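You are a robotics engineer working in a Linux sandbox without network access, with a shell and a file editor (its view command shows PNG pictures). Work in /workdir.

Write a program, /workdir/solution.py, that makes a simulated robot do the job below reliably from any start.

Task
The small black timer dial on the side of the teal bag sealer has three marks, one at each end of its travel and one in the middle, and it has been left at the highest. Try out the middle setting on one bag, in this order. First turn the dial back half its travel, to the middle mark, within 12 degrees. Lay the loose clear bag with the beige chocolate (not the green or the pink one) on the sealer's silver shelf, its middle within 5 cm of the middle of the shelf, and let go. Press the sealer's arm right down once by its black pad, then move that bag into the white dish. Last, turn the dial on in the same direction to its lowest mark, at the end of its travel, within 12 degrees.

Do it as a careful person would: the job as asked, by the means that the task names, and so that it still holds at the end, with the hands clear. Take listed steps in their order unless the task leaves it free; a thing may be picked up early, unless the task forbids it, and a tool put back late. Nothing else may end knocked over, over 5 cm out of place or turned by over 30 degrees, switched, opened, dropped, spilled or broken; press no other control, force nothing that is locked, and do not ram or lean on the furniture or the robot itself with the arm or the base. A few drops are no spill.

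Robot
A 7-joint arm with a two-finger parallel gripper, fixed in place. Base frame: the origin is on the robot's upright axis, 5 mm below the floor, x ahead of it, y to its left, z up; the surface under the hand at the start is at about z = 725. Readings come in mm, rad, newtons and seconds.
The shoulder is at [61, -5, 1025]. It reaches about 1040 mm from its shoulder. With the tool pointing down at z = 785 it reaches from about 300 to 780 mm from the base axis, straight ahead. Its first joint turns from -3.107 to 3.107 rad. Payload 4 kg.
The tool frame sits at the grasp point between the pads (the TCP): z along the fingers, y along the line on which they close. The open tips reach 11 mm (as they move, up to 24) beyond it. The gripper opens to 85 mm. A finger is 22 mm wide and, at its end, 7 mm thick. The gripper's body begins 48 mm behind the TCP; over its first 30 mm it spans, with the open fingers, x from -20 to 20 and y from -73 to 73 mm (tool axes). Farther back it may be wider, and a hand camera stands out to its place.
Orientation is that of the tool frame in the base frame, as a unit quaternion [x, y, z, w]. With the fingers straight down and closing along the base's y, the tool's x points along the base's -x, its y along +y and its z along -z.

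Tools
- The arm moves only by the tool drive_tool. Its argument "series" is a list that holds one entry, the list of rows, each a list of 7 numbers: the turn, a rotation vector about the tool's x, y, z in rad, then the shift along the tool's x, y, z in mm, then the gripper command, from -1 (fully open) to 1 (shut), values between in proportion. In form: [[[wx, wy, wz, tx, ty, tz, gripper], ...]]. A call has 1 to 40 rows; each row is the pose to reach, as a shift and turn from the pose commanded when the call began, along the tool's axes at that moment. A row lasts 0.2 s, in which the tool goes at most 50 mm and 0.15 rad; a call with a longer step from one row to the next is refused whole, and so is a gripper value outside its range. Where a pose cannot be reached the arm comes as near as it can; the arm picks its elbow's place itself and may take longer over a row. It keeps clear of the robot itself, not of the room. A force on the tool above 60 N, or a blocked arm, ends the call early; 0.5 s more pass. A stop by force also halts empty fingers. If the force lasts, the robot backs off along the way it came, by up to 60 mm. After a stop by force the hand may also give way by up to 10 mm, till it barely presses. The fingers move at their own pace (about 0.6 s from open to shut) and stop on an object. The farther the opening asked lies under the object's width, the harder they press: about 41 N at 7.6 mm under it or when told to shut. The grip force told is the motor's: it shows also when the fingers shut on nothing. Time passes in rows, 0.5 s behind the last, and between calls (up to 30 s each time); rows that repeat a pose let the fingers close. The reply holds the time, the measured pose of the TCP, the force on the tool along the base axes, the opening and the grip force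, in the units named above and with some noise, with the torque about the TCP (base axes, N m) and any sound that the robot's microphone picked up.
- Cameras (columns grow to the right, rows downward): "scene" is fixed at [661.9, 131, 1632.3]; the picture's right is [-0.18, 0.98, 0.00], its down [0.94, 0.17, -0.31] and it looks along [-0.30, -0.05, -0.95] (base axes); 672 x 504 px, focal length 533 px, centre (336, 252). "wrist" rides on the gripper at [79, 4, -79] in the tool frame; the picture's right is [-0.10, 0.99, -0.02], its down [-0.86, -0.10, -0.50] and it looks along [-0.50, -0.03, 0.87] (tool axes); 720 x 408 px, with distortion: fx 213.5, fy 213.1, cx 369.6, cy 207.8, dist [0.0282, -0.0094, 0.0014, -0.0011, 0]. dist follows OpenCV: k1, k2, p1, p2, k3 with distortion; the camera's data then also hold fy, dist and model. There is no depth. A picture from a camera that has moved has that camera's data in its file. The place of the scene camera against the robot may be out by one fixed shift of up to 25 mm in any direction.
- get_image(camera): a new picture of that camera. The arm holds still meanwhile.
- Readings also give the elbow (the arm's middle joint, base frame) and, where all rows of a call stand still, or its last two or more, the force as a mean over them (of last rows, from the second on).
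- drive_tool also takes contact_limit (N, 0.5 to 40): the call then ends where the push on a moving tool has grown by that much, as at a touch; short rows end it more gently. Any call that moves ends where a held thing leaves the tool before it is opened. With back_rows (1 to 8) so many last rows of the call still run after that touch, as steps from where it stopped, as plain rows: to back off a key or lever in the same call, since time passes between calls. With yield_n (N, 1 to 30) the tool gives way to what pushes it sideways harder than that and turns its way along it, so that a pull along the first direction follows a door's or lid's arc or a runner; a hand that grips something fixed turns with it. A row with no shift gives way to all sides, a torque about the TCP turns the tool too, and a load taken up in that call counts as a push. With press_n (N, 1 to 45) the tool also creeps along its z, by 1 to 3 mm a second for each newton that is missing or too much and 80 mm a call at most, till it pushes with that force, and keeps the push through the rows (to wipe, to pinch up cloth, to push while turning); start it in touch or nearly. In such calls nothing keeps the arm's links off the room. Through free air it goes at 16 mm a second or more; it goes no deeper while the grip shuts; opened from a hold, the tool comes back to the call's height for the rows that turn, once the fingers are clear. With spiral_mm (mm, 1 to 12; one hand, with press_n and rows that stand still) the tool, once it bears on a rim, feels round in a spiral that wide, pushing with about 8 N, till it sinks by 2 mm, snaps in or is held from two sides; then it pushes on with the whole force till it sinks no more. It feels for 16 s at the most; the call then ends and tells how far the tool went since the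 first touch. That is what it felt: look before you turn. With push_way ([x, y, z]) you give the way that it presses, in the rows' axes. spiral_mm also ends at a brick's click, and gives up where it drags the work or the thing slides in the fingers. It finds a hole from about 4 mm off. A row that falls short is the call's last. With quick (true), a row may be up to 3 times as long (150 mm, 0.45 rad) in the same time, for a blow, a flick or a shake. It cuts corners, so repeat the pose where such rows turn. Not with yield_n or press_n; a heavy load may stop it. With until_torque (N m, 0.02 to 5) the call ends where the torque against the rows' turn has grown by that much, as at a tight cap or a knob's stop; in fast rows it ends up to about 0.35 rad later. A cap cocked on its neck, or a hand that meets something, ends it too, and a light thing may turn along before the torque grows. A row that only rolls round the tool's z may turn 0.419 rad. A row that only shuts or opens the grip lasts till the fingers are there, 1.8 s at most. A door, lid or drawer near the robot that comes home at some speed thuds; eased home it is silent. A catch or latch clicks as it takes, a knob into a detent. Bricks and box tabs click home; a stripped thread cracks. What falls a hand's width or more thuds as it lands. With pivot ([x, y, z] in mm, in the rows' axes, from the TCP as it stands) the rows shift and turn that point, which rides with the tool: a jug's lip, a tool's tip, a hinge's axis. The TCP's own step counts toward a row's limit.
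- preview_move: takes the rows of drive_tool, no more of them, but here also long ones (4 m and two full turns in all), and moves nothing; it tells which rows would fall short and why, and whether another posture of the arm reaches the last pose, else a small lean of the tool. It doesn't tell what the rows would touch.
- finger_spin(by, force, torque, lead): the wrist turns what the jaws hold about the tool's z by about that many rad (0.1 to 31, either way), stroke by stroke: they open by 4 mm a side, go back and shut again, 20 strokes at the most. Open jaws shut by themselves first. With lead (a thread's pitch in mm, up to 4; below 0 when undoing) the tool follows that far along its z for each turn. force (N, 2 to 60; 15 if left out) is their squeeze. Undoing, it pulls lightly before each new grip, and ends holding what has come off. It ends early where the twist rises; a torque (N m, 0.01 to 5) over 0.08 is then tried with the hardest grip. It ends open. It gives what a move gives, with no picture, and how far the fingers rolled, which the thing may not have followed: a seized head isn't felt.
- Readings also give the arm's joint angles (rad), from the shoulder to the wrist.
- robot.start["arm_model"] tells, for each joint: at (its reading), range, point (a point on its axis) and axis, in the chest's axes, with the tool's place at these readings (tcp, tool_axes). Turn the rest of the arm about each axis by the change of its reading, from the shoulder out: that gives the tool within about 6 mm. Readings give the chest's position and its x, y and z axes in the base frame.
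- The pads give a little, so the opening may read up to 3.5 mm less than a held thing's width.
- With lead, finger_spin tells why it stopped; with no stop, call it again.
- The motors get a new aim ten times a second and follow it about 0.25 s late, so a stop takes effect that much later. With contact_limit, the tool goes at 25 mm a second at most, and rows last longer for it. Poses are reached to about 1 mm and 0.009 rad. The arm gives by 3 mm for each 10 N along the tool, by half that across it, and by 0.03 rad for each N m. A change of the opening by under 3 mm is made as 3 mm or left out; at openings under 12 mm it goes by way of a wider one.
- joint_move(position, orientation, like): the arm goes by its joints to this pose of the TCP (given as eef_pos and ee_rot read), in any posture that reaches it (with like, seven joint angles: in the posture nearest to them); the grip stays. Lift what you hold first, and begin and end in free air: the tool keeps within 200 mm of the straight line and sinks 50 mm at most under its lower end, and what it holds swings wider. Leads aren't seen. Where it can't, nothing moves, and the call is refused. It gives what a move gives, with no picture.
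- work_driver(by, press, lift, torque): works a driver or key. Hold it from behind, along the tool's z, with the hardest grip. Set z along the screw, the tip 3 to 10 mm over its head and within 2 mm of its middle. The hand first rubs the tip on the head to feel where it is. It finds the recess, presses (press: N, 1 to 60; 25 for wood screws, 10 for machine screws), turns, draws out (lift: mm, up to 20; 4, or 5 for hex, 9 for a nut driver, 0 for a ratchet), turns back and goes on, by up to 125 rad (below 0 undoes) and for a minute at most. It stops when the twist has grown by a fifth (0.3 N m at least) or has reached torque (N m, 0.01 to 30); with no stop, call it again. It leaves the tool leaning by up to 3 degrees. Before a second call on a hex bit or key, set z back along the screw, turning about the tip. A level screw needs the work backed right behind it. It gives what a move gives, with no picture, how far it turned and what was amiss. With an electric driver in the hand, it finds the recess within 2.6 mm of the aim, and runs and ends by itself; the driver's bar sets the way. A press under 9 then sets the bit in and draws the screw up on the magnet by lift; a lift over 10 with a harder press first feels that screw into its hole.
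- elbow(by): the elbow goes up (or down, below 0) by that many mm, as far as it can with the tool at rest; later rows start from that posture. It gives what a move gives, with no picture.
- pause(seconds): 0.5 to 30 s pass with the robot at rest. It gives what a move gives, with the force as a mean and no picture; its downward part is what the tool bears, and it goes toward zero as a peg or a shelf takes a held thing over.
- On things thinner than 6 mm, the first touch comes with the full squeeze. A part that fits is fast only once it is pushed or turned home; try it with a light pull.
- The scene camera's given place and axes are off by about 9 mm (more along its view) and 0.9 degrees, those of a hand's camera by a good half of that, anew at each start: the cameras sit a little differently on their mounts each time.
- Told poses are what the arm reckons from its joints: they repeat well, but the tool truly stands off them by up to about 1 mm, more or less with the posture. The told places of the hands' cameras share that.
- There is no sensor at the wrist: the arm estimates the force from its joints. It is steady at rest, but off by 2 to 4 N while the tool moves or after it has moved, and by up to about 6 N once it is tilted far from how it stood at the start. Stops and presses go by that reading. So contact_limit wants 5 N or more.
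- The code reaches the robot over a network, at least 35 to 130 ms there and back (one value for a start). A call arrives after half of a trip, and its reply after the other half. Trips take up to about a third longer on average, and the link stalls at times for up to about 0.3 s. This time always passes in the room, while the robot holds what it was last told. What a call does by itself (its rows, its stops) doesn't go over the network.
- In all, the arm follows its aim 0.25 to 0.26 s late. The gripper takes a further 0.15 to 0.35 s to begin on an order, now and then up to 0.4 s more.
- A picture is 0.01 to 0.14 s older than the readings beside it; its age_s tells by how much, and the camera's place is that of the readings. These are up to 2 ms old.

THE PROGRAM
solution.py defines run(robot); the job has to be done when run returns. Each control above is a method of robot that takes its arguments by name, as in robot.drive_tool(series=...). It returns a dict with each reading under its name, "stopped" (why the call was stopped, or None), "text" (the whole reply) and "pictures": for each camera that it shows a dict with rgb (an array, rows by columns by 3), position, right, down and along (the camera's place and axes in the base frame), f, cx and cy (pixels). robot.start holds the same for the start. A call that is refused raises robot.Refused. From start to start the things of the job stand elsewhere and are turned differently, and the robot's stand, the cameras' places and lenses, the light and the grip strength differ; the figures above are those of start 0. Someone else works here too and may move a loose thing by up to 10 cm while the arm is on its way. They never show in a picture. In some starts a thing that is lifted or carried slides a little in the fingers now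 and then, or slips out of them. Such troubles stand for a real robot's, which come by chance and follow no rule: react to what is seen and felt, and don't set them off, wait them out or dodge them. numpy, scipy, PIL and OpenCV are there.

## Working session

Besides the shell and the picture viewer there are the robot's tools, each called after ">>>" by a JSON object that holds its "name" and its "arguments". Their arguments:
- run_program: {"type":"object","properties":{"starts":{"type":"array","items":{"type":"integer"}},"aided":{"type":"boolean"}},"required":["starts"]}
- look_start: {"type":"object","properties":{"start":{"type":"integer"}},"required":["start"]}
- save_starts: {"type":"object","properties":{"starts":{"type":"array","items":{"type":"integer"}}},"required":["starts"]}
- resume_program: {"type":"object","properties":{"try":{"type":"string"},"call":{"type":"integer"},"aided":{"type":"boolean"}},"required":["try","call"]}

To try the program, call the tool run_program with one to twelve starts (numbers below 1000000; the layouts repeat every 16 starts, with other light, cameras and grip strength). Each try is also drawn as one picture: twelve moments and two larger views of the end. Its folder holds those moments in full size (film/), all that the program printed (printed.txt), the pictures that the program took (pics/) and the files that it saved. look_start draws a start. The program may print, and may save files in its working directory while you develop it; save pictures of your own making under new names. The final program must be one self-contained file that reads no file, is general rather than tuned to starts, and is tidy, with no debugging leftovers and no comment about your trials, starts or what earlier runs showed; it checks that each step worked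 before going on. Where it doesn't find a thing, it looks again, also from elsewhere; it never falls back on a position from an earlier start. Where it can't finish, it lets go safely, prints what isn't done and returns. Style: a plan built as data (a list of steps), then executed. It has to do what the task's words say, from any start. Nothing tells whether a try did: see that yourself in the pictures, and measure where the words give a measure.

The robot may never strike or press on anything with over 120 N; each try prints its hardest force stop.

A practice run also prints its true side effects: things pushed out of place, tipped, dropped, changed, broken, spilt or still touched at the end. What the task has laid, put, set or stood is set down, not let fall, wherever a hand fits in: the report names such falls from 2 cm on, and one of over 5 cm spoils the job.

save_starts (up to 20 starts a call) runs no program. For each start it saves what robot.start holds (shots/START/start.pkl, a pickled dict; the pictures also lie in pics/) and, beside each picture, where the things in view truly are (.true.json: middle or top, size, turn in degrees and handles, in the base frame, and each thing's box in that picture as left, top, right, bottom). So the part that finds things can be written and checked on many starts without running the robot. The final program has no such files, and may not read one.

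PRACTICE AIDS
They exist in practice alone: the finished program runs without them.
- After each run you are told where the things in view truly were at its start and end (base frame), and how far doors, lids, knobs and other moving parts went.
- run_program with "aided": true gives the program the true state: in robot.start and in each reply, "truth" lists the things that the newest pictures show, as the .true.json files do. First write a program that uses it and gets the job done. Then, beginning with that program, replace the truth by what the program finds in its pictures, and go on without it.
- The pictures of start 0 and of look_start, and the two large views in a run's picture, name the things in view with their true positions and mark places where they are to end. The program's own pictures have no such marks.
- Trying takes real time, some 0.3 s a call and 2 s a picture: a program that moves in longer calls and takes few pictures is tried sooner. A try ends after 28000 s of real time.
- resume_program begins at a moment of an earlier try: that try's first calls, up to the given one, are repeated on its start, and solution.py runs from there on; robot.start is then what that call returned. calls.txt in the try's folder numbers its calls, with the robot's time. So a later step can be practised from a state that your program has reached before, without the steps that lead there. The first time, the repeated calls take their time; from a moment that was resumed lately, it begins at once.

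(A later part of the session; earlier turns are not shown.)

```bash
cd /workdir; cat > dev/geom.py <<'E'
import json,pickle,numpy as np
from scipy.spatial.transform import Rotation as Rot
rows=[]
for i in range(16):
    d=pickle.load(open(f'shots/{i}/start.pkl','rb'))
    T={}
    for c in ('scene','wrist'):
        for t in json.load(open(f'shots/{i}/pics/000_{c}.true.json'))['things']: T[t['name']]=t
    a=T['sealer arm']; P=np.array(a['pivot']); H=np.array(a['handles'][0])
    v=(H-P); v[2]=0; v/=np.linalg.norm(v); u=np.array([v[1],-v[0],0])
    zt=T['filled almond bag']['foot_top_z'][0]
    R=np.array([u,v,[0,0,1]]); O=P.copy(); O[2]=zt
    D=T['sealer timer dial']
    rows.append(np.concatenate([R@(np.array(x)-O) for x in (P,H,D['pivot'],D['centre'],D['handles'][0],T['sealer shelf']['top'])]))
    w=d['pictures']['wrist']; Rt=Rot.from_quat(d['ee_rot']).as_matrix()
    print(i,zt,np.round(Rt.T@(w['position']-d['eef_pos']),1),np.round(Rt.T@w['along'],2),np.round(Rt.T@w['right'],2),w['f'],w['cx'],w['cy'],w['dist'][:2],w['rgb'].shape, [ (n,np.round(R@(np.array(T[n]['centre'])-O)),T[n]['size']) for n in ('till',) if n in T])
rows=np.array(rows); print(rows.mean(0).round(1).reshape(-1,3)); print(rows.std(0).round(1))
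E
python3 dev/geom.py
cat > dev/base.py <<'E'
import numpy as np, pickle
from scipy.spatial.transform import Rotation as Rot, Slerp
DOWN=np.array([[-1.,0,0],[0,1,0],[0,0,-1]])
def rz(a): return Rot.from_euler('z',a,degrees=True).as_matrix()
def ry(a): return Rot.from_euler('y',a,degrees=True).as_matrix()
def rx(a): return Rot.from_euler('x',a,degrees=True).as_matrix()
class Arm:
    def __init__(s,robot):
        s.r=robot; s.last=robot.start; s.g=-1.; s.T={}; s.take(robot.start); s.n=0
    def take(s,rep):
        s.last=rep
        tr=rep.get('truth')
        if tr:
            if isinstance(tr,dict): tr=tr.get('things',tr)
            for t in tr: s.T[t['name']]=t
        return rep
    @property
    def p(s): return np.array(s.last['eef_pos'],float)
    @property
    def R(s): return Rot.from_quat(s.last['ee_rot']).as_matrix()
    def rows(s,poses,g):
        p,R=s.p,s.R
        return [[*map(float,Rot.from_matrix(R.T@Q).as_rotvec()),*map(float,R.T@(q-p)),float(g)] for q,Q in poses]
    def go(s,p,R=None,w=None,v=40,om=0.13,hold=0,**kw):
        if w is not None: s.g=1-2*w/85.
        R=s.R if R is None else R; p=np.array(p,float)
        p0,R0=s.p,s.R
        rv=Rot.from_matrix(R0.T@R).as_rotvec()
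        n=int(max(1,np.ceil(np.linalg.norm(p-p0)/v),np.ceil(np.linalg.norm(rv)/om)))
        poses=[(p0+(p-p0)*k/n,R0@Rot.from_rotvec(rv*k/n).as_matrix()) for k in range(1,n+1)]
        poses+=poses[-1:]*hold
        rep=s.take(s.r.drive_tool(series=[s.rows(poses,s.g)],**kw))
        s.say('go',p)
        return rep
    def say(s,tag,p=None):
        r=s.last
        print(tag,None if p is None else np.round(p,1),'t',r['time'],'at',r['eef_pos'],'F',r['force'],'T',r['torque'],'w',r['gripper_width'],r['finger_force'],'q',np.round(r['joint angles'],2),r['stopped'],list(r.get('pictures',{})))
    def snap(s,cam,tag):
        rep=s.take(s.r.get_image(camera=cam))
        pickle.dump(dict(rep,T=dict(s.T)),open(f'{s.n:02d}_{tag}_{cam}.pkl','wb')); s.n+=1
        return rep
    def sealer(s):
        a=s.T['sealer arm']; P=np.array(a['pivot']); H=np.array(a['handles'][0])
        v=(H-P); v[2]=0; v/=np.linalg.norm(v); u=np.array([v[1],-v[0],0])
        S=np.array([u,v,[0,0,1]]).T; O=P.copy(); O[2]-=76.3
        return O,S
E
cat dev/base.py > solution.py; cat >> solution.py <<'E'
def run(robot):
    a=Arm(robot)
    print(type(robot.start['truth']), [m for m in dir(robot) if not m.startswith('_')])
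    O,S=a.sealer()
    W=lambda *x:O+S@np.array(x,float)
    r=a.go(W(-200,140,300),S@DOWN); print(r['text'], r.keys())
    r=a.snap('wrist','over'); print(r['text'], r.keys())
    a.go(W(-120,140,200),S@DOWN); a.snap('wrist','shelf')
    a.go(W(-130,235,130),S@ry(-35)@DOWN); a.snap('wrist','dialfar'); a.snap('scene','dialfar')
    a.go(W(-90,235,70),S@ry(-35)@DOWN,w=40); a.snap('wrist','dialnear'); a.snap('scene','dialnear')
    a.go(W(-130,235,200),S@DOWN,w=0,hold=3); a.snap('wrist','shut')
    b=a.T['filled almond bag']; c=np.array(b['centre'])
    a.go(c+[0,0,150],DOWN,w=85); a.snap('wrist','bag')
    a.go(c+[0,0,50],DOWN,w=85); a.snap('wrist','bagnear');a.snap('scene','bagnear')
E
```

```text
0 725.0 [ 80.3   3.8 -79.2] [-0.5  -0.03  0.87] [-0.1   0.99 -0.03] 213.5 369.6 207.8 [ 0.0282 -0.0094] (408, 720, 3) []
1 721.0 [ 80.2   2.  -81.3] [-0.5  -0.03  0.86] [-0.07  1.   -0.01] 209.5 345.5 195.4 [ 0.0582 -0.0136] (408, 720, 3) []
2 711.0 [ 80.7   2.2 -76.6] [-0.37  0.06  0.93] [ 0.01  1.   -0.06] 188.1 351.0 204.9 [ 0.0572 -0.0079] (408, 720, 3) []
3 724.0 [ 80.9  -6.  -77.6] [-0.46 -0.03  0.89] [0.05 1.   0.06] 193.9 365.4 202.1 [ 0.0684 -0.0088] (408, 720, 3) [('till', array([-41., 470.,  44.]), [200.0, 220.0, 88.0])]
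4 711.0 [ 77.4   3.1 -79.1] [-0.47  0.02  0.88] [0.09 1.   0.02] 210.5 368.6 196.6 [0.0138 0.0136] (408, 720, 3) []
5 726.0 [ 85.7   2.1 -81.8] [-0.44  0.06  0.89] [-0.01  1.   -0.07] 183.7 364.9 199.6 [ 0.0523 -0.0066] (408, 720, 3) []
6 729.0 [ 78.8   3.2 -81.4] [-0.44  0.03  0.9 ] [-0.    1.   -0.04] 258.5 350.6 206.9 [ 0.0097 -0.0127] (408, 720, 3) []
7 717.0 [ 87.3  -3.3 -80.6] [-0.37 -0.05  0.93] [-0.06  1.    0.03] 243.9 359.1 216.2 [ 0.0673 -0.023 ] (408, 720, 3) []
8 726.0 [ 85.    4.8 -77.1] [-0.48 -0.    0.88] [-0.  1. -0.] 195.3 369.4 205.4 [ 0.0242 -0.005 ] (408, 720, 3) [('till', array([-40., 469.,  44.]), [200.0, 220.0, 88.0])]
9 727.0 [ 81.6   2.2 -77.5] [-0.43  0.    0.9 ] [-0.03  1.   -0.02] 228.9 363.4 202.4 [ 0.0697 -0.0202] (408, 720, 3) []
10 710.0 [ 84.8  -0.1 -80.7] [-0.45 -0.06  0.89] [0.05 0.99 0.1 ] 238.2 339.4 210.7 [-0.0001  0.0044] (408, 720, 3) []
11 721.0 [ 79.4  -3.  -78.9] [-0.44 -0.03  0.9 ] [0.   1.   0.04] 216.6 363.3 201.1 [ 0.0375 -0.004 ] (408, 720, 3) []
12 728.0 [ 83.7   5.7 -76.1] [-0.41  0.01  0.91] [-0.03  1.   -0.03] 219.4 366.0 211.2 [0.019  0.0065] (408, 720, 3) []
13 718.0 [ 84.4   0.  -78.5] [-0.47 -0.    0.88] [-0.08  1.   -0.04] 257.1 368.7 197.9 [ 0.0491 -0.0234] (408, 720, 3) []
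14 725.0 [ 84.4   4.  -81.4] [-0.41  0.02  0.91] [ 0.02  1.   -0.01] 228.5 338.4 203.8 [ 0.054  -0.0172] (408, 720, 3) []
15 730.0 [ 81.3  -5.7 -78.5] [-0.39  0.05  0.92] [-0.    1.   -0.05] 224.7 371.8 200.3 [-0.0001  0.0116] (408, 720, 3) []
[[  0.    0.   76. ]
 [ -0.  222.1 182.4]
 [-35.1 235.   27. ]
 [-41.9 235.   27. ]
 [-43.1 235.   27. ]
 [-45.9 140.   55. ]]
[0.  0.  0.  0.  0.5 0.5 0.4 0.4 0.  0.4 0.4 0.  0.4 0.3 0.  0.3 0.5 0. ]
```

>>> {"name": "run_program", "arguments": {"starts": [2], "aided": true}}

```text
start 2: the program crashed; ended at 2 s after 2 calls; force stops 0; side effects: none; picture: runs/002_start2/film.png
truly, at the start (base frame, mm): sealer timer dial middle [670.0, 322.0, 738.0], turned to 50.0 degrees (shut -50.0, open 50.0); filled almond bag middle [485.0, 381.0, 716.0], turned 59.0 degrees; sealer shelf top [671.0, 227.0, 766.0], turned -86.0 degrees; sealer arm middle [717.0, 230.0, 840.0], turned to -20.0 degrees (shut -20.0, open 0.0); white dish top [436.0, 221.0, 715.0], turned -82.0 degrees; white serving dish middle [436.0, 221.0, 722.0], turned -82.0 degrees
truly, at the end (base frame, mm): sealer timer dial middle [670.0, 322.0, 738.0], turned to 50.0 degrees (shut -50.0, open 50.0); filled almond bag middle [485.0, 381.0, 716.0], turned 59.0 degrees; sealer shelf top [671.0, 227.0, 766.0], turned -86.0 degrees; sealer arm middle [717.0, 230.0, 840.0], turned to -20.0 degrees (shut -20.0, open 0.0); white dish top [436.0, 221.0, 715.0], turned -82.0 degrees; white serving dish middle [436.0, 221.0, 722.0], turned -82.0 degrees; bag sealer middle [673.0, 217.0, 757.0], turned -86.0 degrees; cash box lid middle [438.0, -42.0, 798.0], turned to -0.0 degrees (shut 0.0, open 110.0); cash box key middle [375.0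, -43.0, 798.0], turned to 0.0 degrees (shut 90.0, open 0.0); clear key middle [608.0, 479.0, 754.0], slid to -0.0 (shut 0.0, open 3.0); print key middle [575.0, 490.0, 754.0], slid to -0.0 (shut 0.0, open 3.0); cake key middle [640.0, 481.0, 754.0], slid to -0.0 (shut 0.0, open 3.0); cash box middle [441.0, -42.0, 746.0], turned -92.0 degrees; pen middle [686.0, 13.0, 717.0], turned 22.0 degrees; pouch key middle [605.0, 514.0, 754.0], slid to -0.0 (shut 0.0, open 3.0); stick key middle [637.0, 516.0, 754.0], slid to -0.0 (shut 0.0, open 3.0)
truly, parts that move: sealer timer dial turns from -50 (shut) to 50 (open) degrees: 50 at the start, 50 to 50 on the way, 50 at the end; sealer arm turns from -20 (shut) to 0 (open) degrees: -20 at the start, -20 to -20 on the way, -20 at the end; cash box lid turns from 0 (shut) to 110 (open) degrees: -0 at the start, -0 to -0 on the way, -0 at the end; cash box key turns from 90 (shut) to 0 (open) degrees: 0 at the start, 0 to 0 on the way, 0 at the end; clear key slides from 0 (shut) to 3 (open) mm: -0 at the start, -0 to -0 on the way, -0 at the end; print key slides from 0 (shut) to 3 (open) mm: -0 at the start, -0 to -0 on the way, -0 at the end; cake key slides from 0 (shut) to 3 (open) mm: -0 at the start, -0 to -0 on the way, -0 at the end; pouch key slides from 0 (shut) to 3 (open) mm: -0 at the start, -0 to -0 on the way, -0 at the end
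<class 'list'> ['Refused', 'start']
go [ 517.6  217.1 1010.7] t 1.8 at [517.7, 217.1, 1010.5] F [-1.5, 1.2, -0.7] T [-0.31, -0.32, 0.04] w 85.3 0.2 q [ 0.44  0.5   0.01  1.31 -0.    1.34  2.77] None []
time: 1.8
eef_pos: [517.7, 217.1, 1010.5]
ee_rot: [-0.032, 0.999, 0.0, -0.001]
force: [-1.5, 1.2, -0.7]
torque: [-0.31, -0.32, 0.04]
gripper_width: 85.3
finger_force: 0.2
joint angles: [0.445, 0.501, 0.01, 1.307, -0.005, 1.335, 2.77]
elbow: [245.1, 82.1, 1393.8]
joints allow a turn about the tool's z of: [6.283, -0.349]
chest position: [0.1, -0.0, 1024.7]
chest axes: [[1.0, 0.0, 0.0], [0.0, 1.0, 0.0], [0.0, 0.0, 1.0]] dict_keys(['stopped', 'text', 'time', 'eef_pos', 'ee_rot', 'force', 'torque', 'gripper_width', 'finger_force', 'joint angles', 'elbow', "joints allow a turn about the tool's z of", 'chest position', 'chest axes', 'truth', 'pictures'])
taken dict_keys(['stopped', 'text', 'taken', 'truth', 'pictures'])
Traceback (most recent call last):
  File "solution.py", line 54, in run
    a.go(W(-120,140,200),S@DOWN); a.snap('wrist','shelf')
    ~~~~^^^^^^^^^^^^^^^^^^^^^^^^
  File "solution.py", line 27, in go
    p0,R0=s.p,s.R
          ^^^
  File "solution.py", line 18, in p
    def p(s): return np.array(s.last['eef_pos'],float)
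                              ~~~~~~^^^^^^^^^^^
KeyError: 'eef_pos'
```

```bash
cd /workdir; sed -i "s/^        s.last=rep$/        if 'eef_pos' in rep: s.last=rep/; s/pickle.dump(dict(rep,T=dict(s.T))/pickle.dump(dict(rep,T=dict(s.T),last=s.last)/" dev/base.py solution.py; ls -R runs/002_start2 | head -40
```

```text
runs/002_start2:
00_over_wrist.pkl
calls.txt
film
film.png
pics
printed.txt
solution.py

runs/002_start2/film:
00_0s.png
01_0s.png
02_0s.png
03_0s.png
04_0s.png
05_0s.png
06_2s.png
07_2s.png
08_2s.png
09_2s.png
10_2s.png
11_2s.png

runs/002_start2/pics:
000_scene.json
000_scene.png
000_wrist.json
000_wrist.png
002_wrist.json
002_wrist.png
```

>>> {"name": "run_program", "arguments": {"starts": [2], "aided": true}}

```text
start 2: the program ran to its end; ended at 13 s after 17 calls; force stops 0; side effects: none; picture: runs/003_start2/film.png
truly, at the start (base frame, mm): sealer timer dial middle [670.0, 322.0, 738.0], turned to 50.0 degrees (shut -50.0, open 50.0); filled almond bag middle [485.0, 381.0, 716.0], turned 59.0 degrees; sealer shelf top [671.0, 227.0, 766.0], turned -86.0 degrees; sealer arm middle [717.0, 230.0, 840.0], turned to -20.0 degrees (shut -20.0, open 0.0); white dish top [436.0, 221.0, 715.0], turned -82.0 degrees; white serving dish middle [436.0, 221.0, 722.0], turned -82.0 degrees
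truly, at the end (base frame, mm): sealer timer dial middle [670.0, 322.0, 738.0], turned to 50.0 degrees (shut -50.0, open 50.0); filled almond bag middle [485.0, 381.0, 716.0], turned 59.0 degrees; sealer shelf top [671.0, 227.0, 766.0], turned -86.0 degrees; sealer arm middle [717.0, 230.0, 840.0], turned to -20.0 degrees (shut -20.0, open 0.0); white dish top [436.0, 221.0, 715.0], turned -82.0 degrees; print key middle [575.0, 490.0, 754.0], slid to -0.0 (shut 0.0, open 3.0); clear key middle [608.0, 479.0, 754.0], slid to -0.0 (shut 0.0, open 3.0); white serving dish middle [436.0, 221.0, 722.0], turned -82.0 degrees; pouch key middle [605.0, 514.0, 754.0], slid to -0.0 (shut 0.0, open 3.0); cake key middle [640.0, 481.0, 754.0], slid to -0.0 (shut 0.0, open 3.0); filled matcha bag middle [379.0, 512.0, 716.0], turned -104.0 degrees; stick key middle [637.0, 516.0, 754.0], slid to -0.0 (shut 0.0, open 3.0); tin key middle [603.0, 549.0, 754.0], slid to -0.0 (shut 0.0, open 3.0); bar key middle [635.0, 551.0, 754.0], slid to -0.0 (shut 0.0, open 3.0); till middle [657.0, 557.0, 755.0], turned -86.0 degrees; bag sealer middle [673.0, 217.0, 757.0], turned -86.0 degrees
truly, parts that move: sealer timer dial turns from -50 (shut) to 50 (open) degrees: 50 at the start, 50 to 50 on the way, 50 at the end; sealer arm turns from -20 (shut) to 0 (open) degrees: -20 at the start, -20 to -20 on the way, -20 at the end; cash box lid turns from 0 (shut) to 110 (open) degrees: -0 at the start, -0 to -0 on the way, -0 at the end; cash box key turns from 90 (shut) to 0 (open) degrees: 0 at the start, 0 to 0 on the way, 0 at the end; clear key slides from 0 (shut) to 3 (open) mm: -0 at the start, -0 to -0 on the way, -0 at the end; print key slides from 0 (shut) to 3 (open) mm: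 -0 at the start, -0 to -0 on the way, -0 at the end; cake key slides from 0 (shut) to 3 (open) mm: -0 at the start, -0 to -0 on the way, -0 at the end; pouch key slides from 0 (shut) to 3 (open) mm: -0 at the start, -0 to -0 on the way, -0 at the end
<class 'list'> ['Refused', 'start']
go [ 517.6  217.1 1010.7] t 1.8 at [517.7, 217.1, 1010.5] F [-1.5, 1.2, -0.7] T [-0.31, -0.32, 0.04] w 85.3 0.2 q [ 0.44  0.5   0.01  1.31 -0.    1.34  2.77] None []
time: 1.8
eef_pos: [517.7, 217.1, 1010.5]
ee_rot: [-0.032, 0.999, 0.0, -0.001]
force: [-1.5, 1.2, -0.7]
torque: [-0.31, -0.32, 0.04]
gripper_width: 85.3
finger_force: 0.2
joint angles: [0.445, 0.501, 0.01, 1.307, -0.005, 1.335, 2.77]
elbow: [245.1, 82.1, 1393.8]
joints allow a turn about the tool's z of: [6.283, -0.349]
chest position: [0.1, -0.0, 1024.7]
chest axes: [[1.0, 0.0, 0.0], [0.0, 1.0, 0.0], [0.0, 0.0, 1.0]] dict_keys(['stopped', 'text', 'time', 'eef_pos', 'ee_rot', 'force', 'torque', 'gripper_width', 'finger_force', 'joint angles', 'elbow', "joints allow a turn about the tool's z of", 'chest position', 'chest axes', 'truth', 'pictures'])
taken dict_keys(['stopped', 'text', 'taken', 'truth', 'pictures'])
go [597.4 222.2 910.7] t 3.3 at [597.9, 222.3, 911.0] F [-1.4, 0.0, 0.8] T [0.07, -0.21, -0.1] w 85.3 0.0 q [ 0.41  0.75  0.03  1.18 -0.02  1.21  2.83] None []
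go [581.5 316.4 840.7] t 5.0 at [581.9, 316.2, 841.6] F [0.1, -2.1, -0.2] T [0.31, -0.06, 0.23] w 85.3 0.1 q [1.04 0.74 0.48 1.81 0.35 0.17 2.12] None []
go [621.4 318.9 780.7] t 6.8 at [620.8, 319.2, 780.0] F [-0.1, -1.2, 1.1] T [0.32, 0.18, 0.24] w 40.5 0.0 q [0.96 0.9  0.45 1.71 0.35 0.09 2.1 ] None []
go [581.5 316.4 910.7] t 9.4 at [581.4, 315.9, 910.9] F [-1.6, 0.2, 0.1] T [0.02, -0.25, -0.09] w 0.0 21.2 q [ 0.49  0.83 -0.12  1.04  0.09  1.28  2.61] None []
go [485. 381. 866.] t 11.0 at [484.5, 381.9, 866.5] F [-1.2, 0.7, 1.3] T [-0.06, -0.16, -0.01] w 85.3 0.1 q [ 0.68  0.78 -0.1   1.29  0.07  1.07  2.36] None []
go [485. 381. 766.] t 12.3 at [484.7, 380.1, 765.7] F [-1.4, -0.1, 1.1] T [0.19, -0.29, 0.03] w 85.3 0.1 q [ 0.68  0.92 -0.08  1.36  0.07  0.87  2.36] None []
```

```bash
cd /workdir; cat > dev/mont.py <<'E'
import sys,cv2,numpy as np,pickle
def load(f):
    if f.endswith('.pkl'):
        d=pickle.load(open(f,'rb')); return list(d['pictures'].values())[0]['rgb'][...,::-1].copy()
    return cv2.imread(f)
def mont(ims,cols,out):
    h=max(i.shape[0] for i in ims); w=max(i.shape[1] for i in ims)
    rows=-(-len(ims)//cols); M=np.zeros((rows*h,cols*w,3),np.uint8)
    for k,i in enumerate(ims):
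        if i.ndim==2: i=np.dstack([i]*3)
        M[k//cols*h:k//cols*h+i.shape[0],k%cols*w:k%cols*w+i.shape[1]]=i
    cv2.imwrite(out,M)
if __name__=='__main__':
    mont([load(f) for f in sys.argv[3:]],int(sys.argv[2]),sys.argv[1])
E
python3 dev/mont.py dev/m.png 2 runs/003_start2/0[0-9]*wrist.pkl; python3 dev/mont.py dev/m2.png 2 runs/003_start2/0[35]*scene.pkl runs/003_start2/film/0[56]*; ls runs/003_start2/film
```

```text
00_0s.png
01_5s.png
02_5s.png
03_5s.png
04_5s.png
05_7s.png
06_7s.png
07_12s.png
08_12s.png
09_12s.png
10_12s.png
11_13s.png
```

View /workdir/dev/m.png

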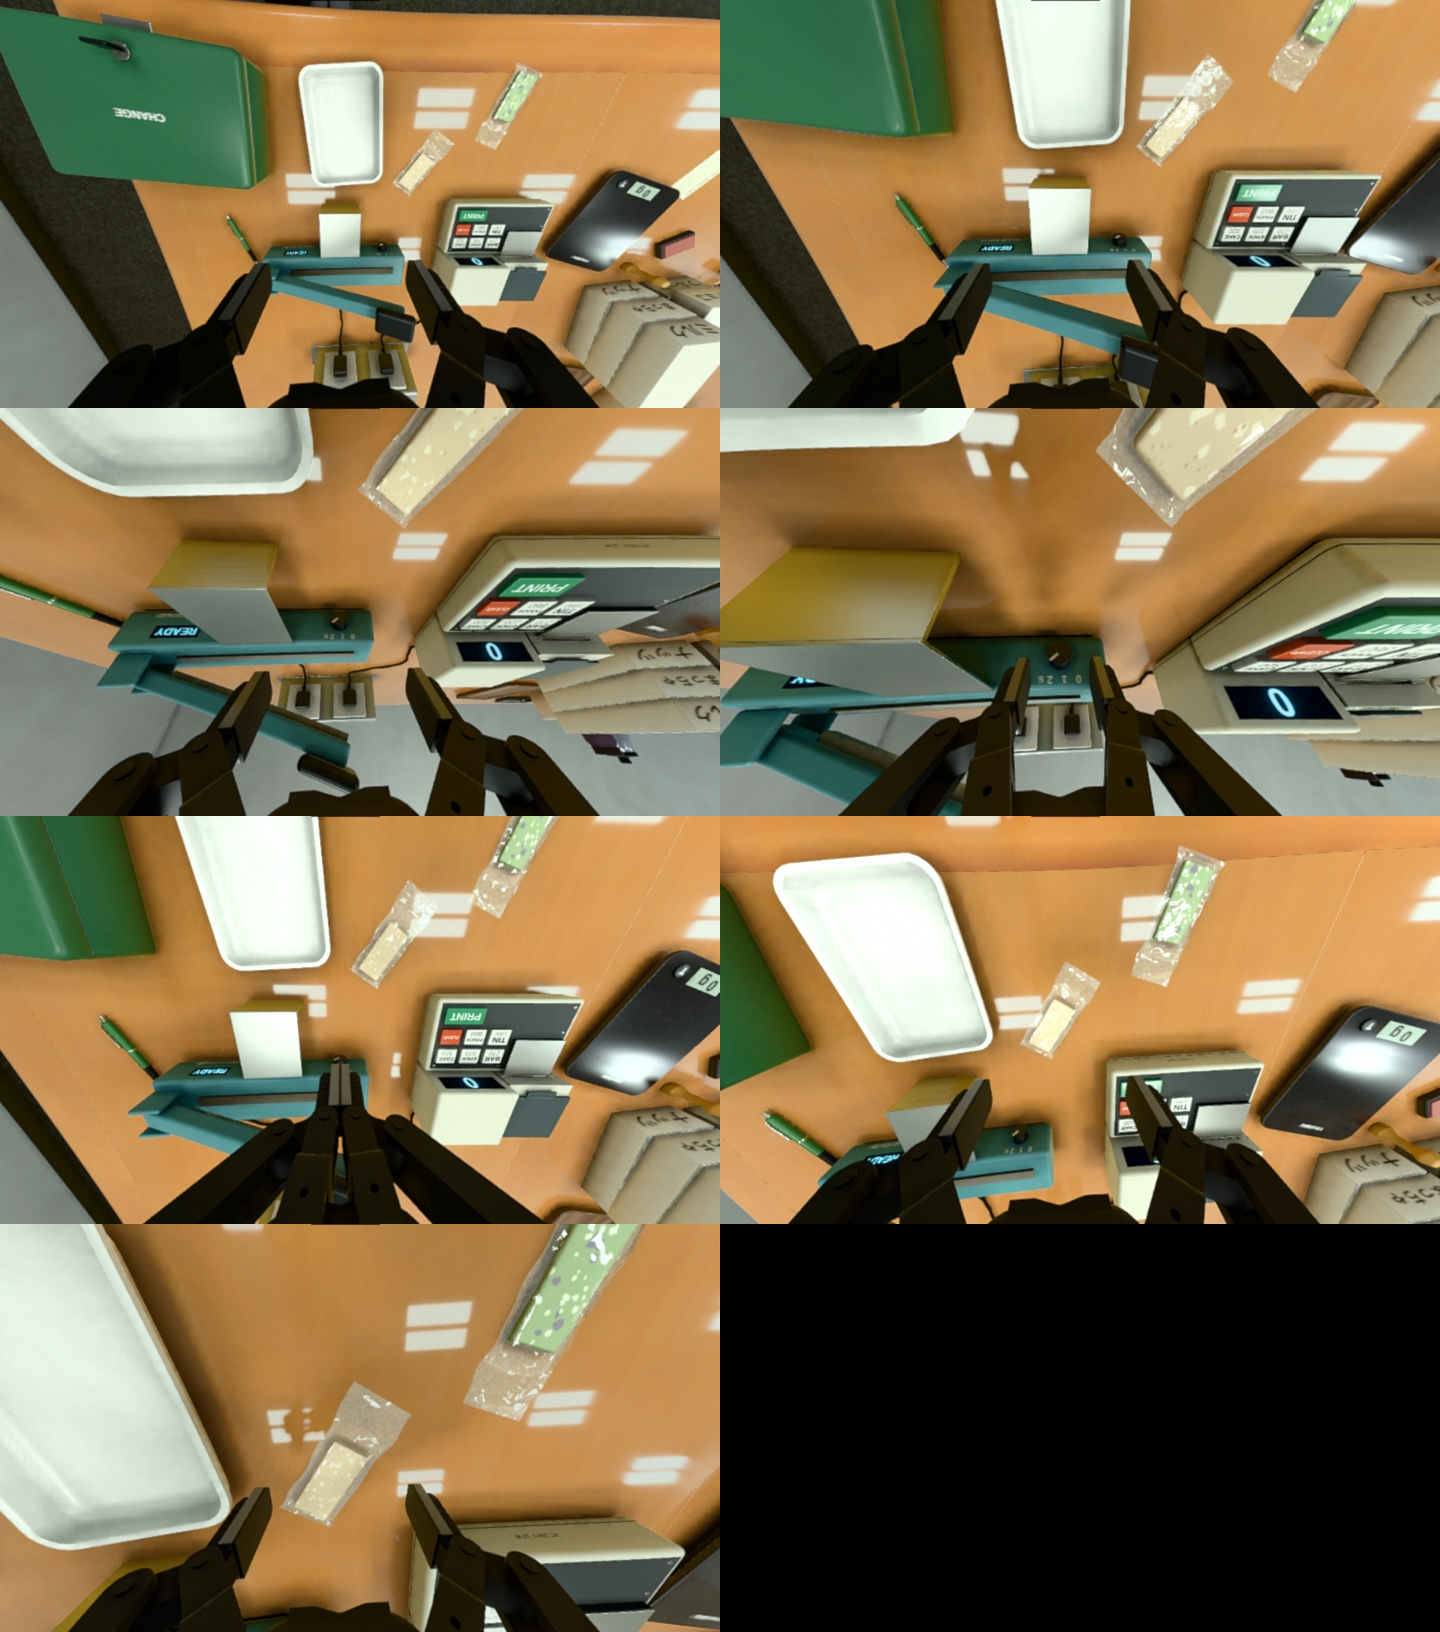

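View /workdir/dev/m2.png

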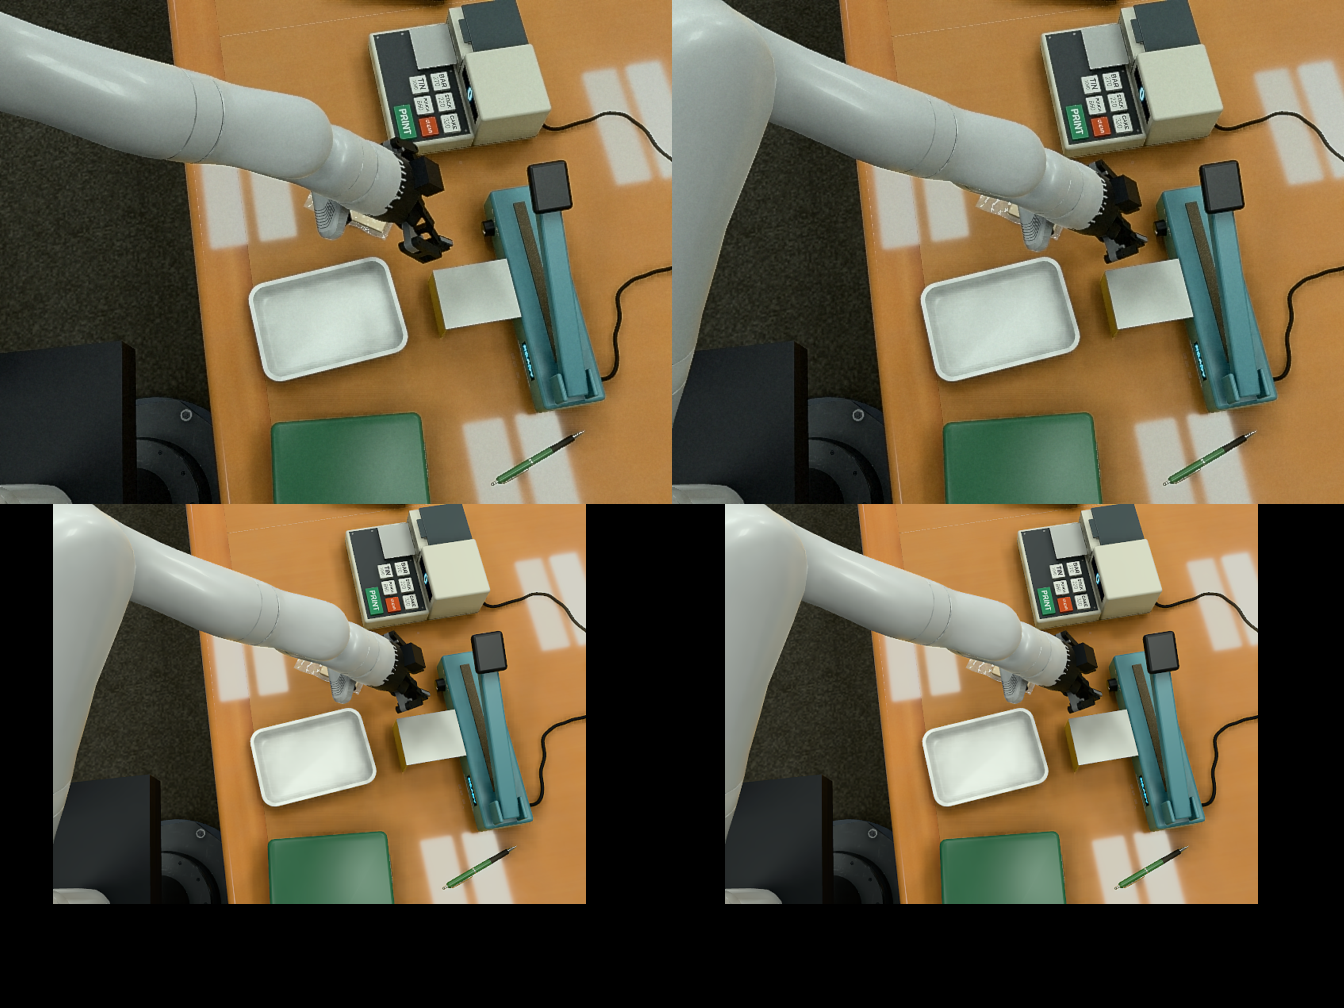

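```bash
cd /workdir; python3 -c "
import sys; sys.path.insert(0,'dev')
from mont import *
a=load('runs/003_start2/04_dialnear_wrist.pkl')[210:330,260:420]
b=load('runs/003_start2/02_dialfar_wrist.pkl')[180:300,260:420]
c=load('runs/003_start2/06_shut_wrist.pkl')[220:340,260:420]
d=load('runs/003_start2/08_bagnear_wrist.pkl')[140:320,210:450]
mont([cv2.resize(i,(640,480),interpolation=cv2.INTER_CUBIC) for i in (a,b,c,d)],2,'dev/m.png')
"; cat runs/003_start2/calls.txt
```

```text
1 1.8 s drive_tool
2 1.9 s get_image
3 3.3 s drive_tool
4 3.4 s get_image
5 5.0 s drive_tool
6 5.1 s get_image
7 5.2 s get_image
8 6.8 s drive_tool
9 6.8 s get_image
10 6.9 s get_image
11 9.4 s drive_tool
12 9.5 s get_image
13 11.0 s drive_tool
14 11.1 s get_image
15 12.3 s drive_tool
16 12.4 s get_image
17 12.5 s get_image
```

View /workdir/dev/m.png

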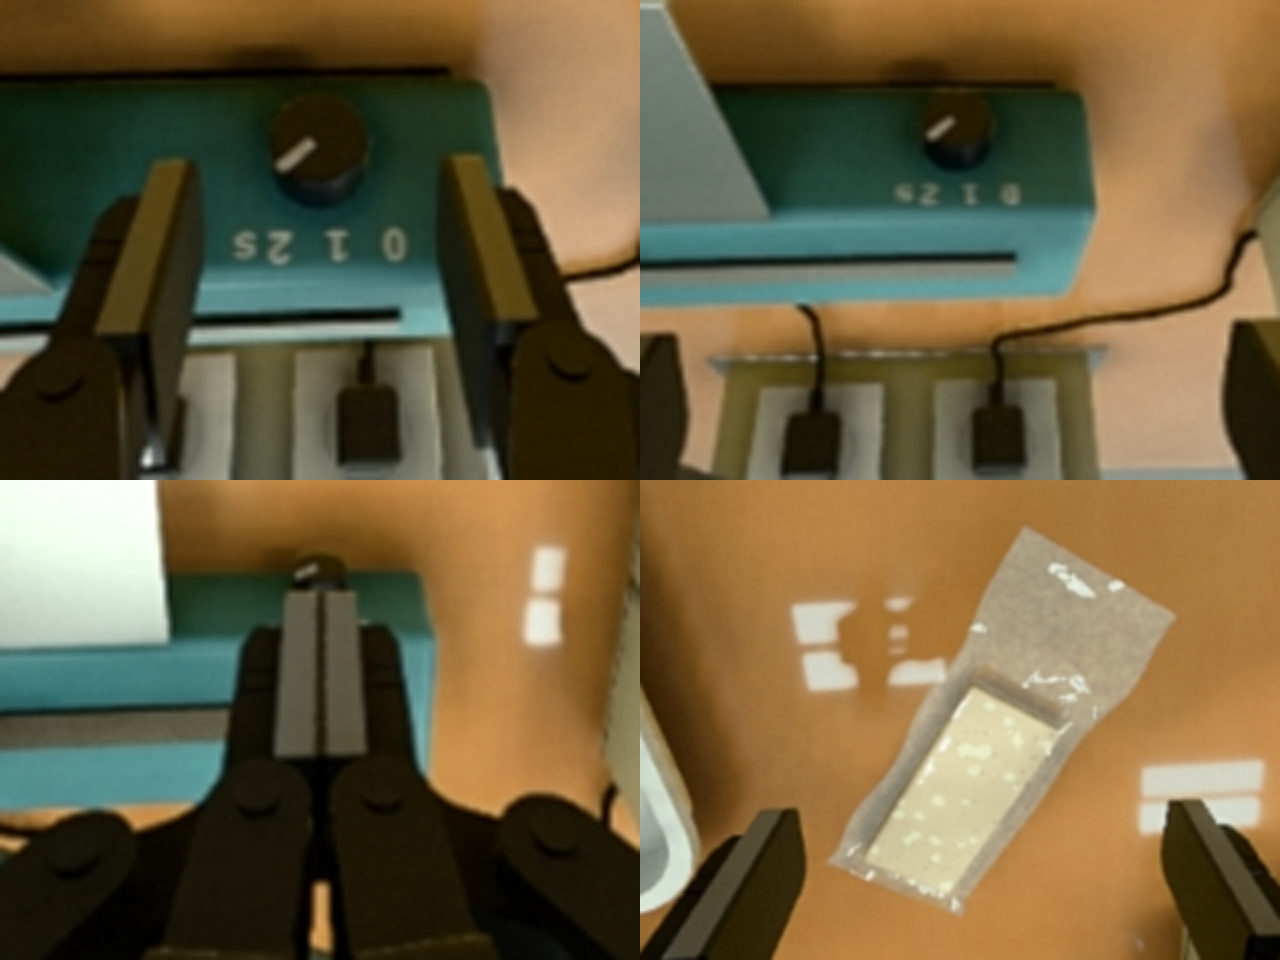

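```bash
cd /workdir; sed -i 's/O\[2\]-=76.3/O[2]-=76/; s/,list(r.get(.pictures.,{})))/,r.get("sound",""),[k for k in r if k not in KNOWN])/' dev/base.py; cat >> dev/base.py <<'E'
KNOWN=['stopped', 'text', 'time', 'eef_pos', 'ee_rot', 'force', 'torque', 'gripper_width', 'finger_force', 'joint angles', 'elbow', "joints allow a turn about the tool's z of", 'chest position', 'chest axes', 'truth', 'pictures']
E
cat dev/base.py > solution.py; cat >> solution.py <<'E'
def run(robot):
    a=Arm(robot)
    O,S=a.sealer()
    W=lambda *x:O+S@np.array(x,float)
    TH=28
    def dial_pose(roll,back=0):
        R=ry(-TH)@DOWN
        corner=np.array([-37.5,0,-4.]); tip=corner+11*R[:,0]; tcp=tip-(23.3+back)*R[:,2]
        return W(0,235,27)+S@rx(roll)@tcp, S@rx(roll)@R
    def dial(r0,r1):
        a.go(W(-130,235,160),S@ry(-TH)@DOWN,w=36)
        a.go(*dial_pose(0,60)); a.snap('wrist','dialview')
        a.go(*dial_pose(r0,30)); a.snap('wrist','dialpre')
        a.go(*dial_pose(r0),v=8,contact_limit=8);a.go(*dial_pose(r0)); a.snap('wrist','dialat'); a.snap('scene','dialat')
        a.go(*dial_pose(r0),w=0,hold=3); a.snap('wrist','dialgrip')
        a.take(robot.drive_tool(series=[a.rows([dial_pose(r) for r in np.linspace(r0,r1,21)[1:]],a.g)])); a.say('turn',dial_pose(r1)[0])
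        a.snap('wrist','dialturned'); a.snap('scene','dialturned'); print(a.T['sealer timer dial'])
        a.go(a.p,w=34,hold=3)
        a.go(*dial_pose(r1,30),v=10)
        a.go(*dial_pose(0,60)); a.snap('wrist','dialview');print(a.T['sealer timer dial'])
        a.go(W(-130,235,160),S@DOWN)
    def pick(z0):
        b=a.T['filled almond bag']; c=np.array(b['centre']); yaw=b['yaw']+90
        yaw=(yaw+180)%360-180
        R=rz(yaw)@DOWN; g=c+rz(yaw)@[-22,0,0]; g[2]=z0+24
        q=list(a.last['joint angles'])
        a.take(robot.joint_move(position=list(g+[0,0,100]),orientation=list(Rot.from_matrix(R).as_quat()),like=q)); a.say('jm')
        a.go(g+[0,0,40],R,w=64); a.snap('wrist','bagpre')
        a.go(g,R,v=10,contact_limit=8); a.snap('wrist','bagat')
        a.go(g,R,w=0,hold=4); a.snap('wrist','baggrip')
        a.go(g+[0,0,20],R,v=10); a.snap('wrist','baglift'); print(a.T['filled almond bag'])
    dial(25,-25)
    pick(O[2])
    a.go(a.p+[0,0,100])
    a.take(robot.joint_move(position=list(W(-160,140,150)),orientation=list(Rot.from_matrix(S@DOWN).as_quat()),like=a.last['joint angles'])); a.say('jm')
    a.go(W(-140,140,55+24+15),S@DOWN); a.snap('wrist','shelfpre')
    a.go(W(-76,140,55+24+15),S@DOWN,v=20)
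    a.go(W(-76,140,55+24),S@DOWN,v=5,contact_limit=6);a.snap('wrist','shelfat')
    a.go(a.p,w=64,hold=3); a.go(W(-76,140,55+24+20)); a.go(W(-130,140,150)); a.snap('wrist','laid'); print(a.T['filled almond bag'])
    Rp=S@ry(-20)@DOWN
    def pad(ang,up=0):
        tip=W(0,0,76)+S@rx(ang)@[0,245,24+up]+[0,0,3.8]
        return tip-24*Rp[:,2],Rp
    a.go(W(-130,200,270),Rp,w=0)
    a.go(*pad(20,40)); a.snap('wrist','padpre')
    a.go(*pad(20,5),v=10)
    for ang in [19,17,14,10,6,3,2,1,0,-.5,-1,-1.5,-2,-2.5]:
        r=a.go(*pad(ang),v=5,hold=2); a.snap('scene' if ang>2 else 'wrist','press'); print(ang,a.T['sealer arm']['now'])
        if abs(r['force'][2])>42: break
    a.take(robot.pause(seconds=2)); a.say('pause'); a.snap('wrist','pressed')
    a.take(robot.drive_tool(series=[a.rows([pad(x) for x in np.linspace(0,28,15)],a.g)])); a.say('up')
    a.go(W(-130,200,270),Rp,w=64); a.go(W(-130,140,150),S@DOWN);a.snap('wrist','sealed'); print(a.T['filled almond bag'])
    a.go(W(-76,140,55+24+20)); a.go(W(-76,140,55+24),v=5,contact_limit=6); a.go(a.p,w=0,hold=4)
    a.go(W(-76,140,55+24+12),v=5); a.go(W(-160,140,55+24+15),v=20)
    d=a.T['white dish']; yaw=(d['yaw']+90+130)%180-130; R=rz(yaw)@DOWN; g=np.array(d['top'])+rz(yaw)@[-22,0,0]+[0,0,24]
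    a.go(g+[0,0,70],R); a.snap('wrist','dishpre'); a.go(g+[0,0,10],R);a.go(g,R,v=5,contact_limit=6)
    a.go(a.p,w=64,hold=3); a.go(g+[0,0,120]); a.snap('wrist','dish'); print(a.T['filled almond bag'])
    dial(25,-25)
E
```

```text
(no output)
```

>>> {"name": "run_program", "arguments": {"starts": [2], "aided": true}}

```text
start 2: the program ran to its end; ended at 120 s after 106 calls; force stops 4, the hardest at 78 N; side effects: none; picture: runs/004_start2/film.png
truly, at the start (base frame, mm): sealer timer dial middle [670.0, 322.0, 738.0], turned to 50.0 degrees (shut -50.0, open 50.0); filled almond bag middle [485.0, 381.0, 716.0], turned 59.0 degrees; sealer shelf top [671.0, 227.0, 766.0], turned -86.0 degrees; sealer arm middle [717.0, 230.0, 840.0], turned to -20.0 degrees (shut -20.0, open 0.0); white dish top [436.0, 221.0, 715.0], turned -82.0 degrees; white serving dish middle [436.0, 221.0, 722.0], turned -82.0 degrees
truly, at the end (base frame, mm): sealer timer dial middle [623.0, 340.0, 738.0], turned to 50.0 degrees (shut -50.0, open 50.0); filled almond bag middle [431.0, 230.0, 720.0], turned 106.0 degrees; sealer shelf top [632.0, 245.0, 766.0], turned -82.0 degrees; sealer arm middle [678.0, 251.0, 840.0], turned to -20.0 degrees (shut -20.0, open 0.0); white dish top [423.0, 218.0, 715.0], turned -82.0 degrees; bag sealer middle [634.0, 235.0, 757.0], turned -82.0 degrees; clear key middle [608.0, 479.0, 754.0], slid to -0.0 (shut 0.0, open 3.0); print key middle [575.0, 490.0, 754.0], slid to -0.0 (shut 0.0, open 3.0); cake key middle [640.0, 481.0, 754.0], slid to -0.0 (shut 0.0, open 3.0); pouch key middle [605.0, 514.0, 754.0], slid to -0.0 (shut 0.0, open 3.0); stick key middle [637.0, 516.0, 754.0], slid to -0.0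 (shut 0.0, open 3.0); white serving dish middle [423.0, 218.0, 722.0], turned -82.0 degrees; tin key middle [603.0, 549.0, 754.0], slid to -0.0 (shut 0.0, open 3.0); bar key middle [635.0, 551.0, 754.0], slid to -0.0 (shut 0.0, open 3.0); till middle [657.0, 557.0, 755.0], turned -86.0 degrees; filled matcha bag middle [379.0, 512.0, 716.0], turned -104.0 degrees
truly, parts that move: sealer timer dial turns from -50 (shut) to 50 (open) degrees: 50 at the start, 50 to 50 on the way, 50 at the end; sealer arm turns from -20 (shut) to 0 (open) degrees: -20 at the start, -20 to -0.5 on the way, -20 at the end; clear key slides from 0 (shut) to 3 (open) mm: -0 at the start, -0 to -0 on the way, -0 at the end; print key slides from 0 (shut) to 3 (open) mm: -0 at the start, -0 to -0 on the way, -0 at the end; cake key slides from 0 (shut) to 3 (open) mm: -0 at the start, -0 to -0 on the way, -0 at the end; pouch key slides from 0 (shut) to 3 (open) mm: -0 at the start, -0 to -0 on the way, -0 at the end; stick key slides from 0 (shut) to 3 (open) mm: -0 at the start, -0 to -0 on the way, -0 at the end; tin key slides from 0 (shut) to 3 (open) mm: -0 at the start, -0 to -0 on the way, -0 at the end
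0.98  0.95] stopped in row 2: the force on the tool changed by as much as was asked; the commanded pose now lies on the row's line, as far along as the tool got  ['stops so far', 'stopped in row 2']
go [653.5 316.1 748.3] t 109.0 at [655.6, 314.6, 790.8] F [-6.3, -5.7, 10.7] T [0.15, -0.19, 0.05] w 38.8 4.0 q [ 1.02  1.16  1.08  1.78  1.07 -0.97  0.98] stopped in row 2: the force on the tool passed its limit at 69 N (the readings are from after the stop); the commanded pose is now the measured one  ['stops so far', 'stopped in row 2']
go [653.5 316.1 748.3] t 110.4 at [657.4, 316.0, 795.1] F [-9.8, -3.9, 13.9] T [0.24, -0.16, 0.13] w 0.0 20.8 q [ 1.    1.14  1.06  1.78  1.07 -0.98  1.  ] stopped in row 4: the force on the tool passed its limit at 68 N (the readings are from after the stop); the commanded pose is now the measured one  ['mean force', 'stops so far', 'stopped in row 4']
turn [652.9 325.7 748.3] t 111.5 at [659.8, 315.2, 798.6] F [-9.6, -5.7, 8.4] T [0.22, -0.36, 0.25] w 0.0 21.6 q [ 1.    1.13  1.06  1.76  1.11 -0.97  0.96] stopped in row 2: the force on the tool passed its limit at 78 N (the readings are from after the stop); the commanded pose is now the measured one  ['stops so far', 'stopped in row 2']
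{'name': 'sealer timer dial', 'centre': [614.0, 320.0, 740.0], 'handles': [[613.0, 320.0, 740.0]], 'moves': 'turns', 'axis': [0.99, 0.15, -0.02], 'pivot': [621.0, 321.0, 740.0], 'now': 50.0, 'shut_open': [-50.0, 50.0]}
go [659.8 315.2 798.6] t 114.1 at [658.8, 311.8, 799.4] F [-6.7, -4.6, 3.8] T [0.17, -0.39, 0.12] w 34.3 0.0 q [ 1.01  1.13  1.07  1.78  1.09 -0.96  0.99] None  ['mean force', 'stops so far']
go [638.1 336.  772.3] t 117.1 at [655.1, 327.1, 807.1] F [-7.4, -8.7, 7.9] T [1.19, -0.25, 0.41] w 29.9 0.7 q [ 1.31  1.37  1.41  1.35  2.06 -0.89 -0.02] stopped in row 7: the arm was blocked; the commanded pose is now the measured one  ['stops so far', 'stopped in row 7']
go [625.1 319.1 802.4] t 118.5 at [625.5, 324.7, 800.0] F [-1.4, -1.3, 0.8] T [0.35, -0.21, -0.05] w 34.0 0.0 q [ 1.27  1.2   1.24  1.56  1.87 -0.79  0.3 ] None  ['stops so far']
{'name': 'sealer timer dial', 'centre': [623.0, 340.0, 738.0], 'handles': [[622.0, 340.0, 738.0]], 'moves': 'turns', 'axis': [0.99, 0.14, 0.0], 'pivot': [630.0, 341.0, 738.0], 'now': 50.0, 'shut_open': [-50.0, 50.0]}
go [581.5 316.4 871. ] t 119.9 at [581.2, 316.1, 870.7] F [-0.6, 1.1, 0.1] T [-0.23, -0.1, -0.11] w 34.0 0.2 q [ 1.01  1.09  1.2   1.13  2.16 -1.48  0.06] None  ['stops so far']
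```

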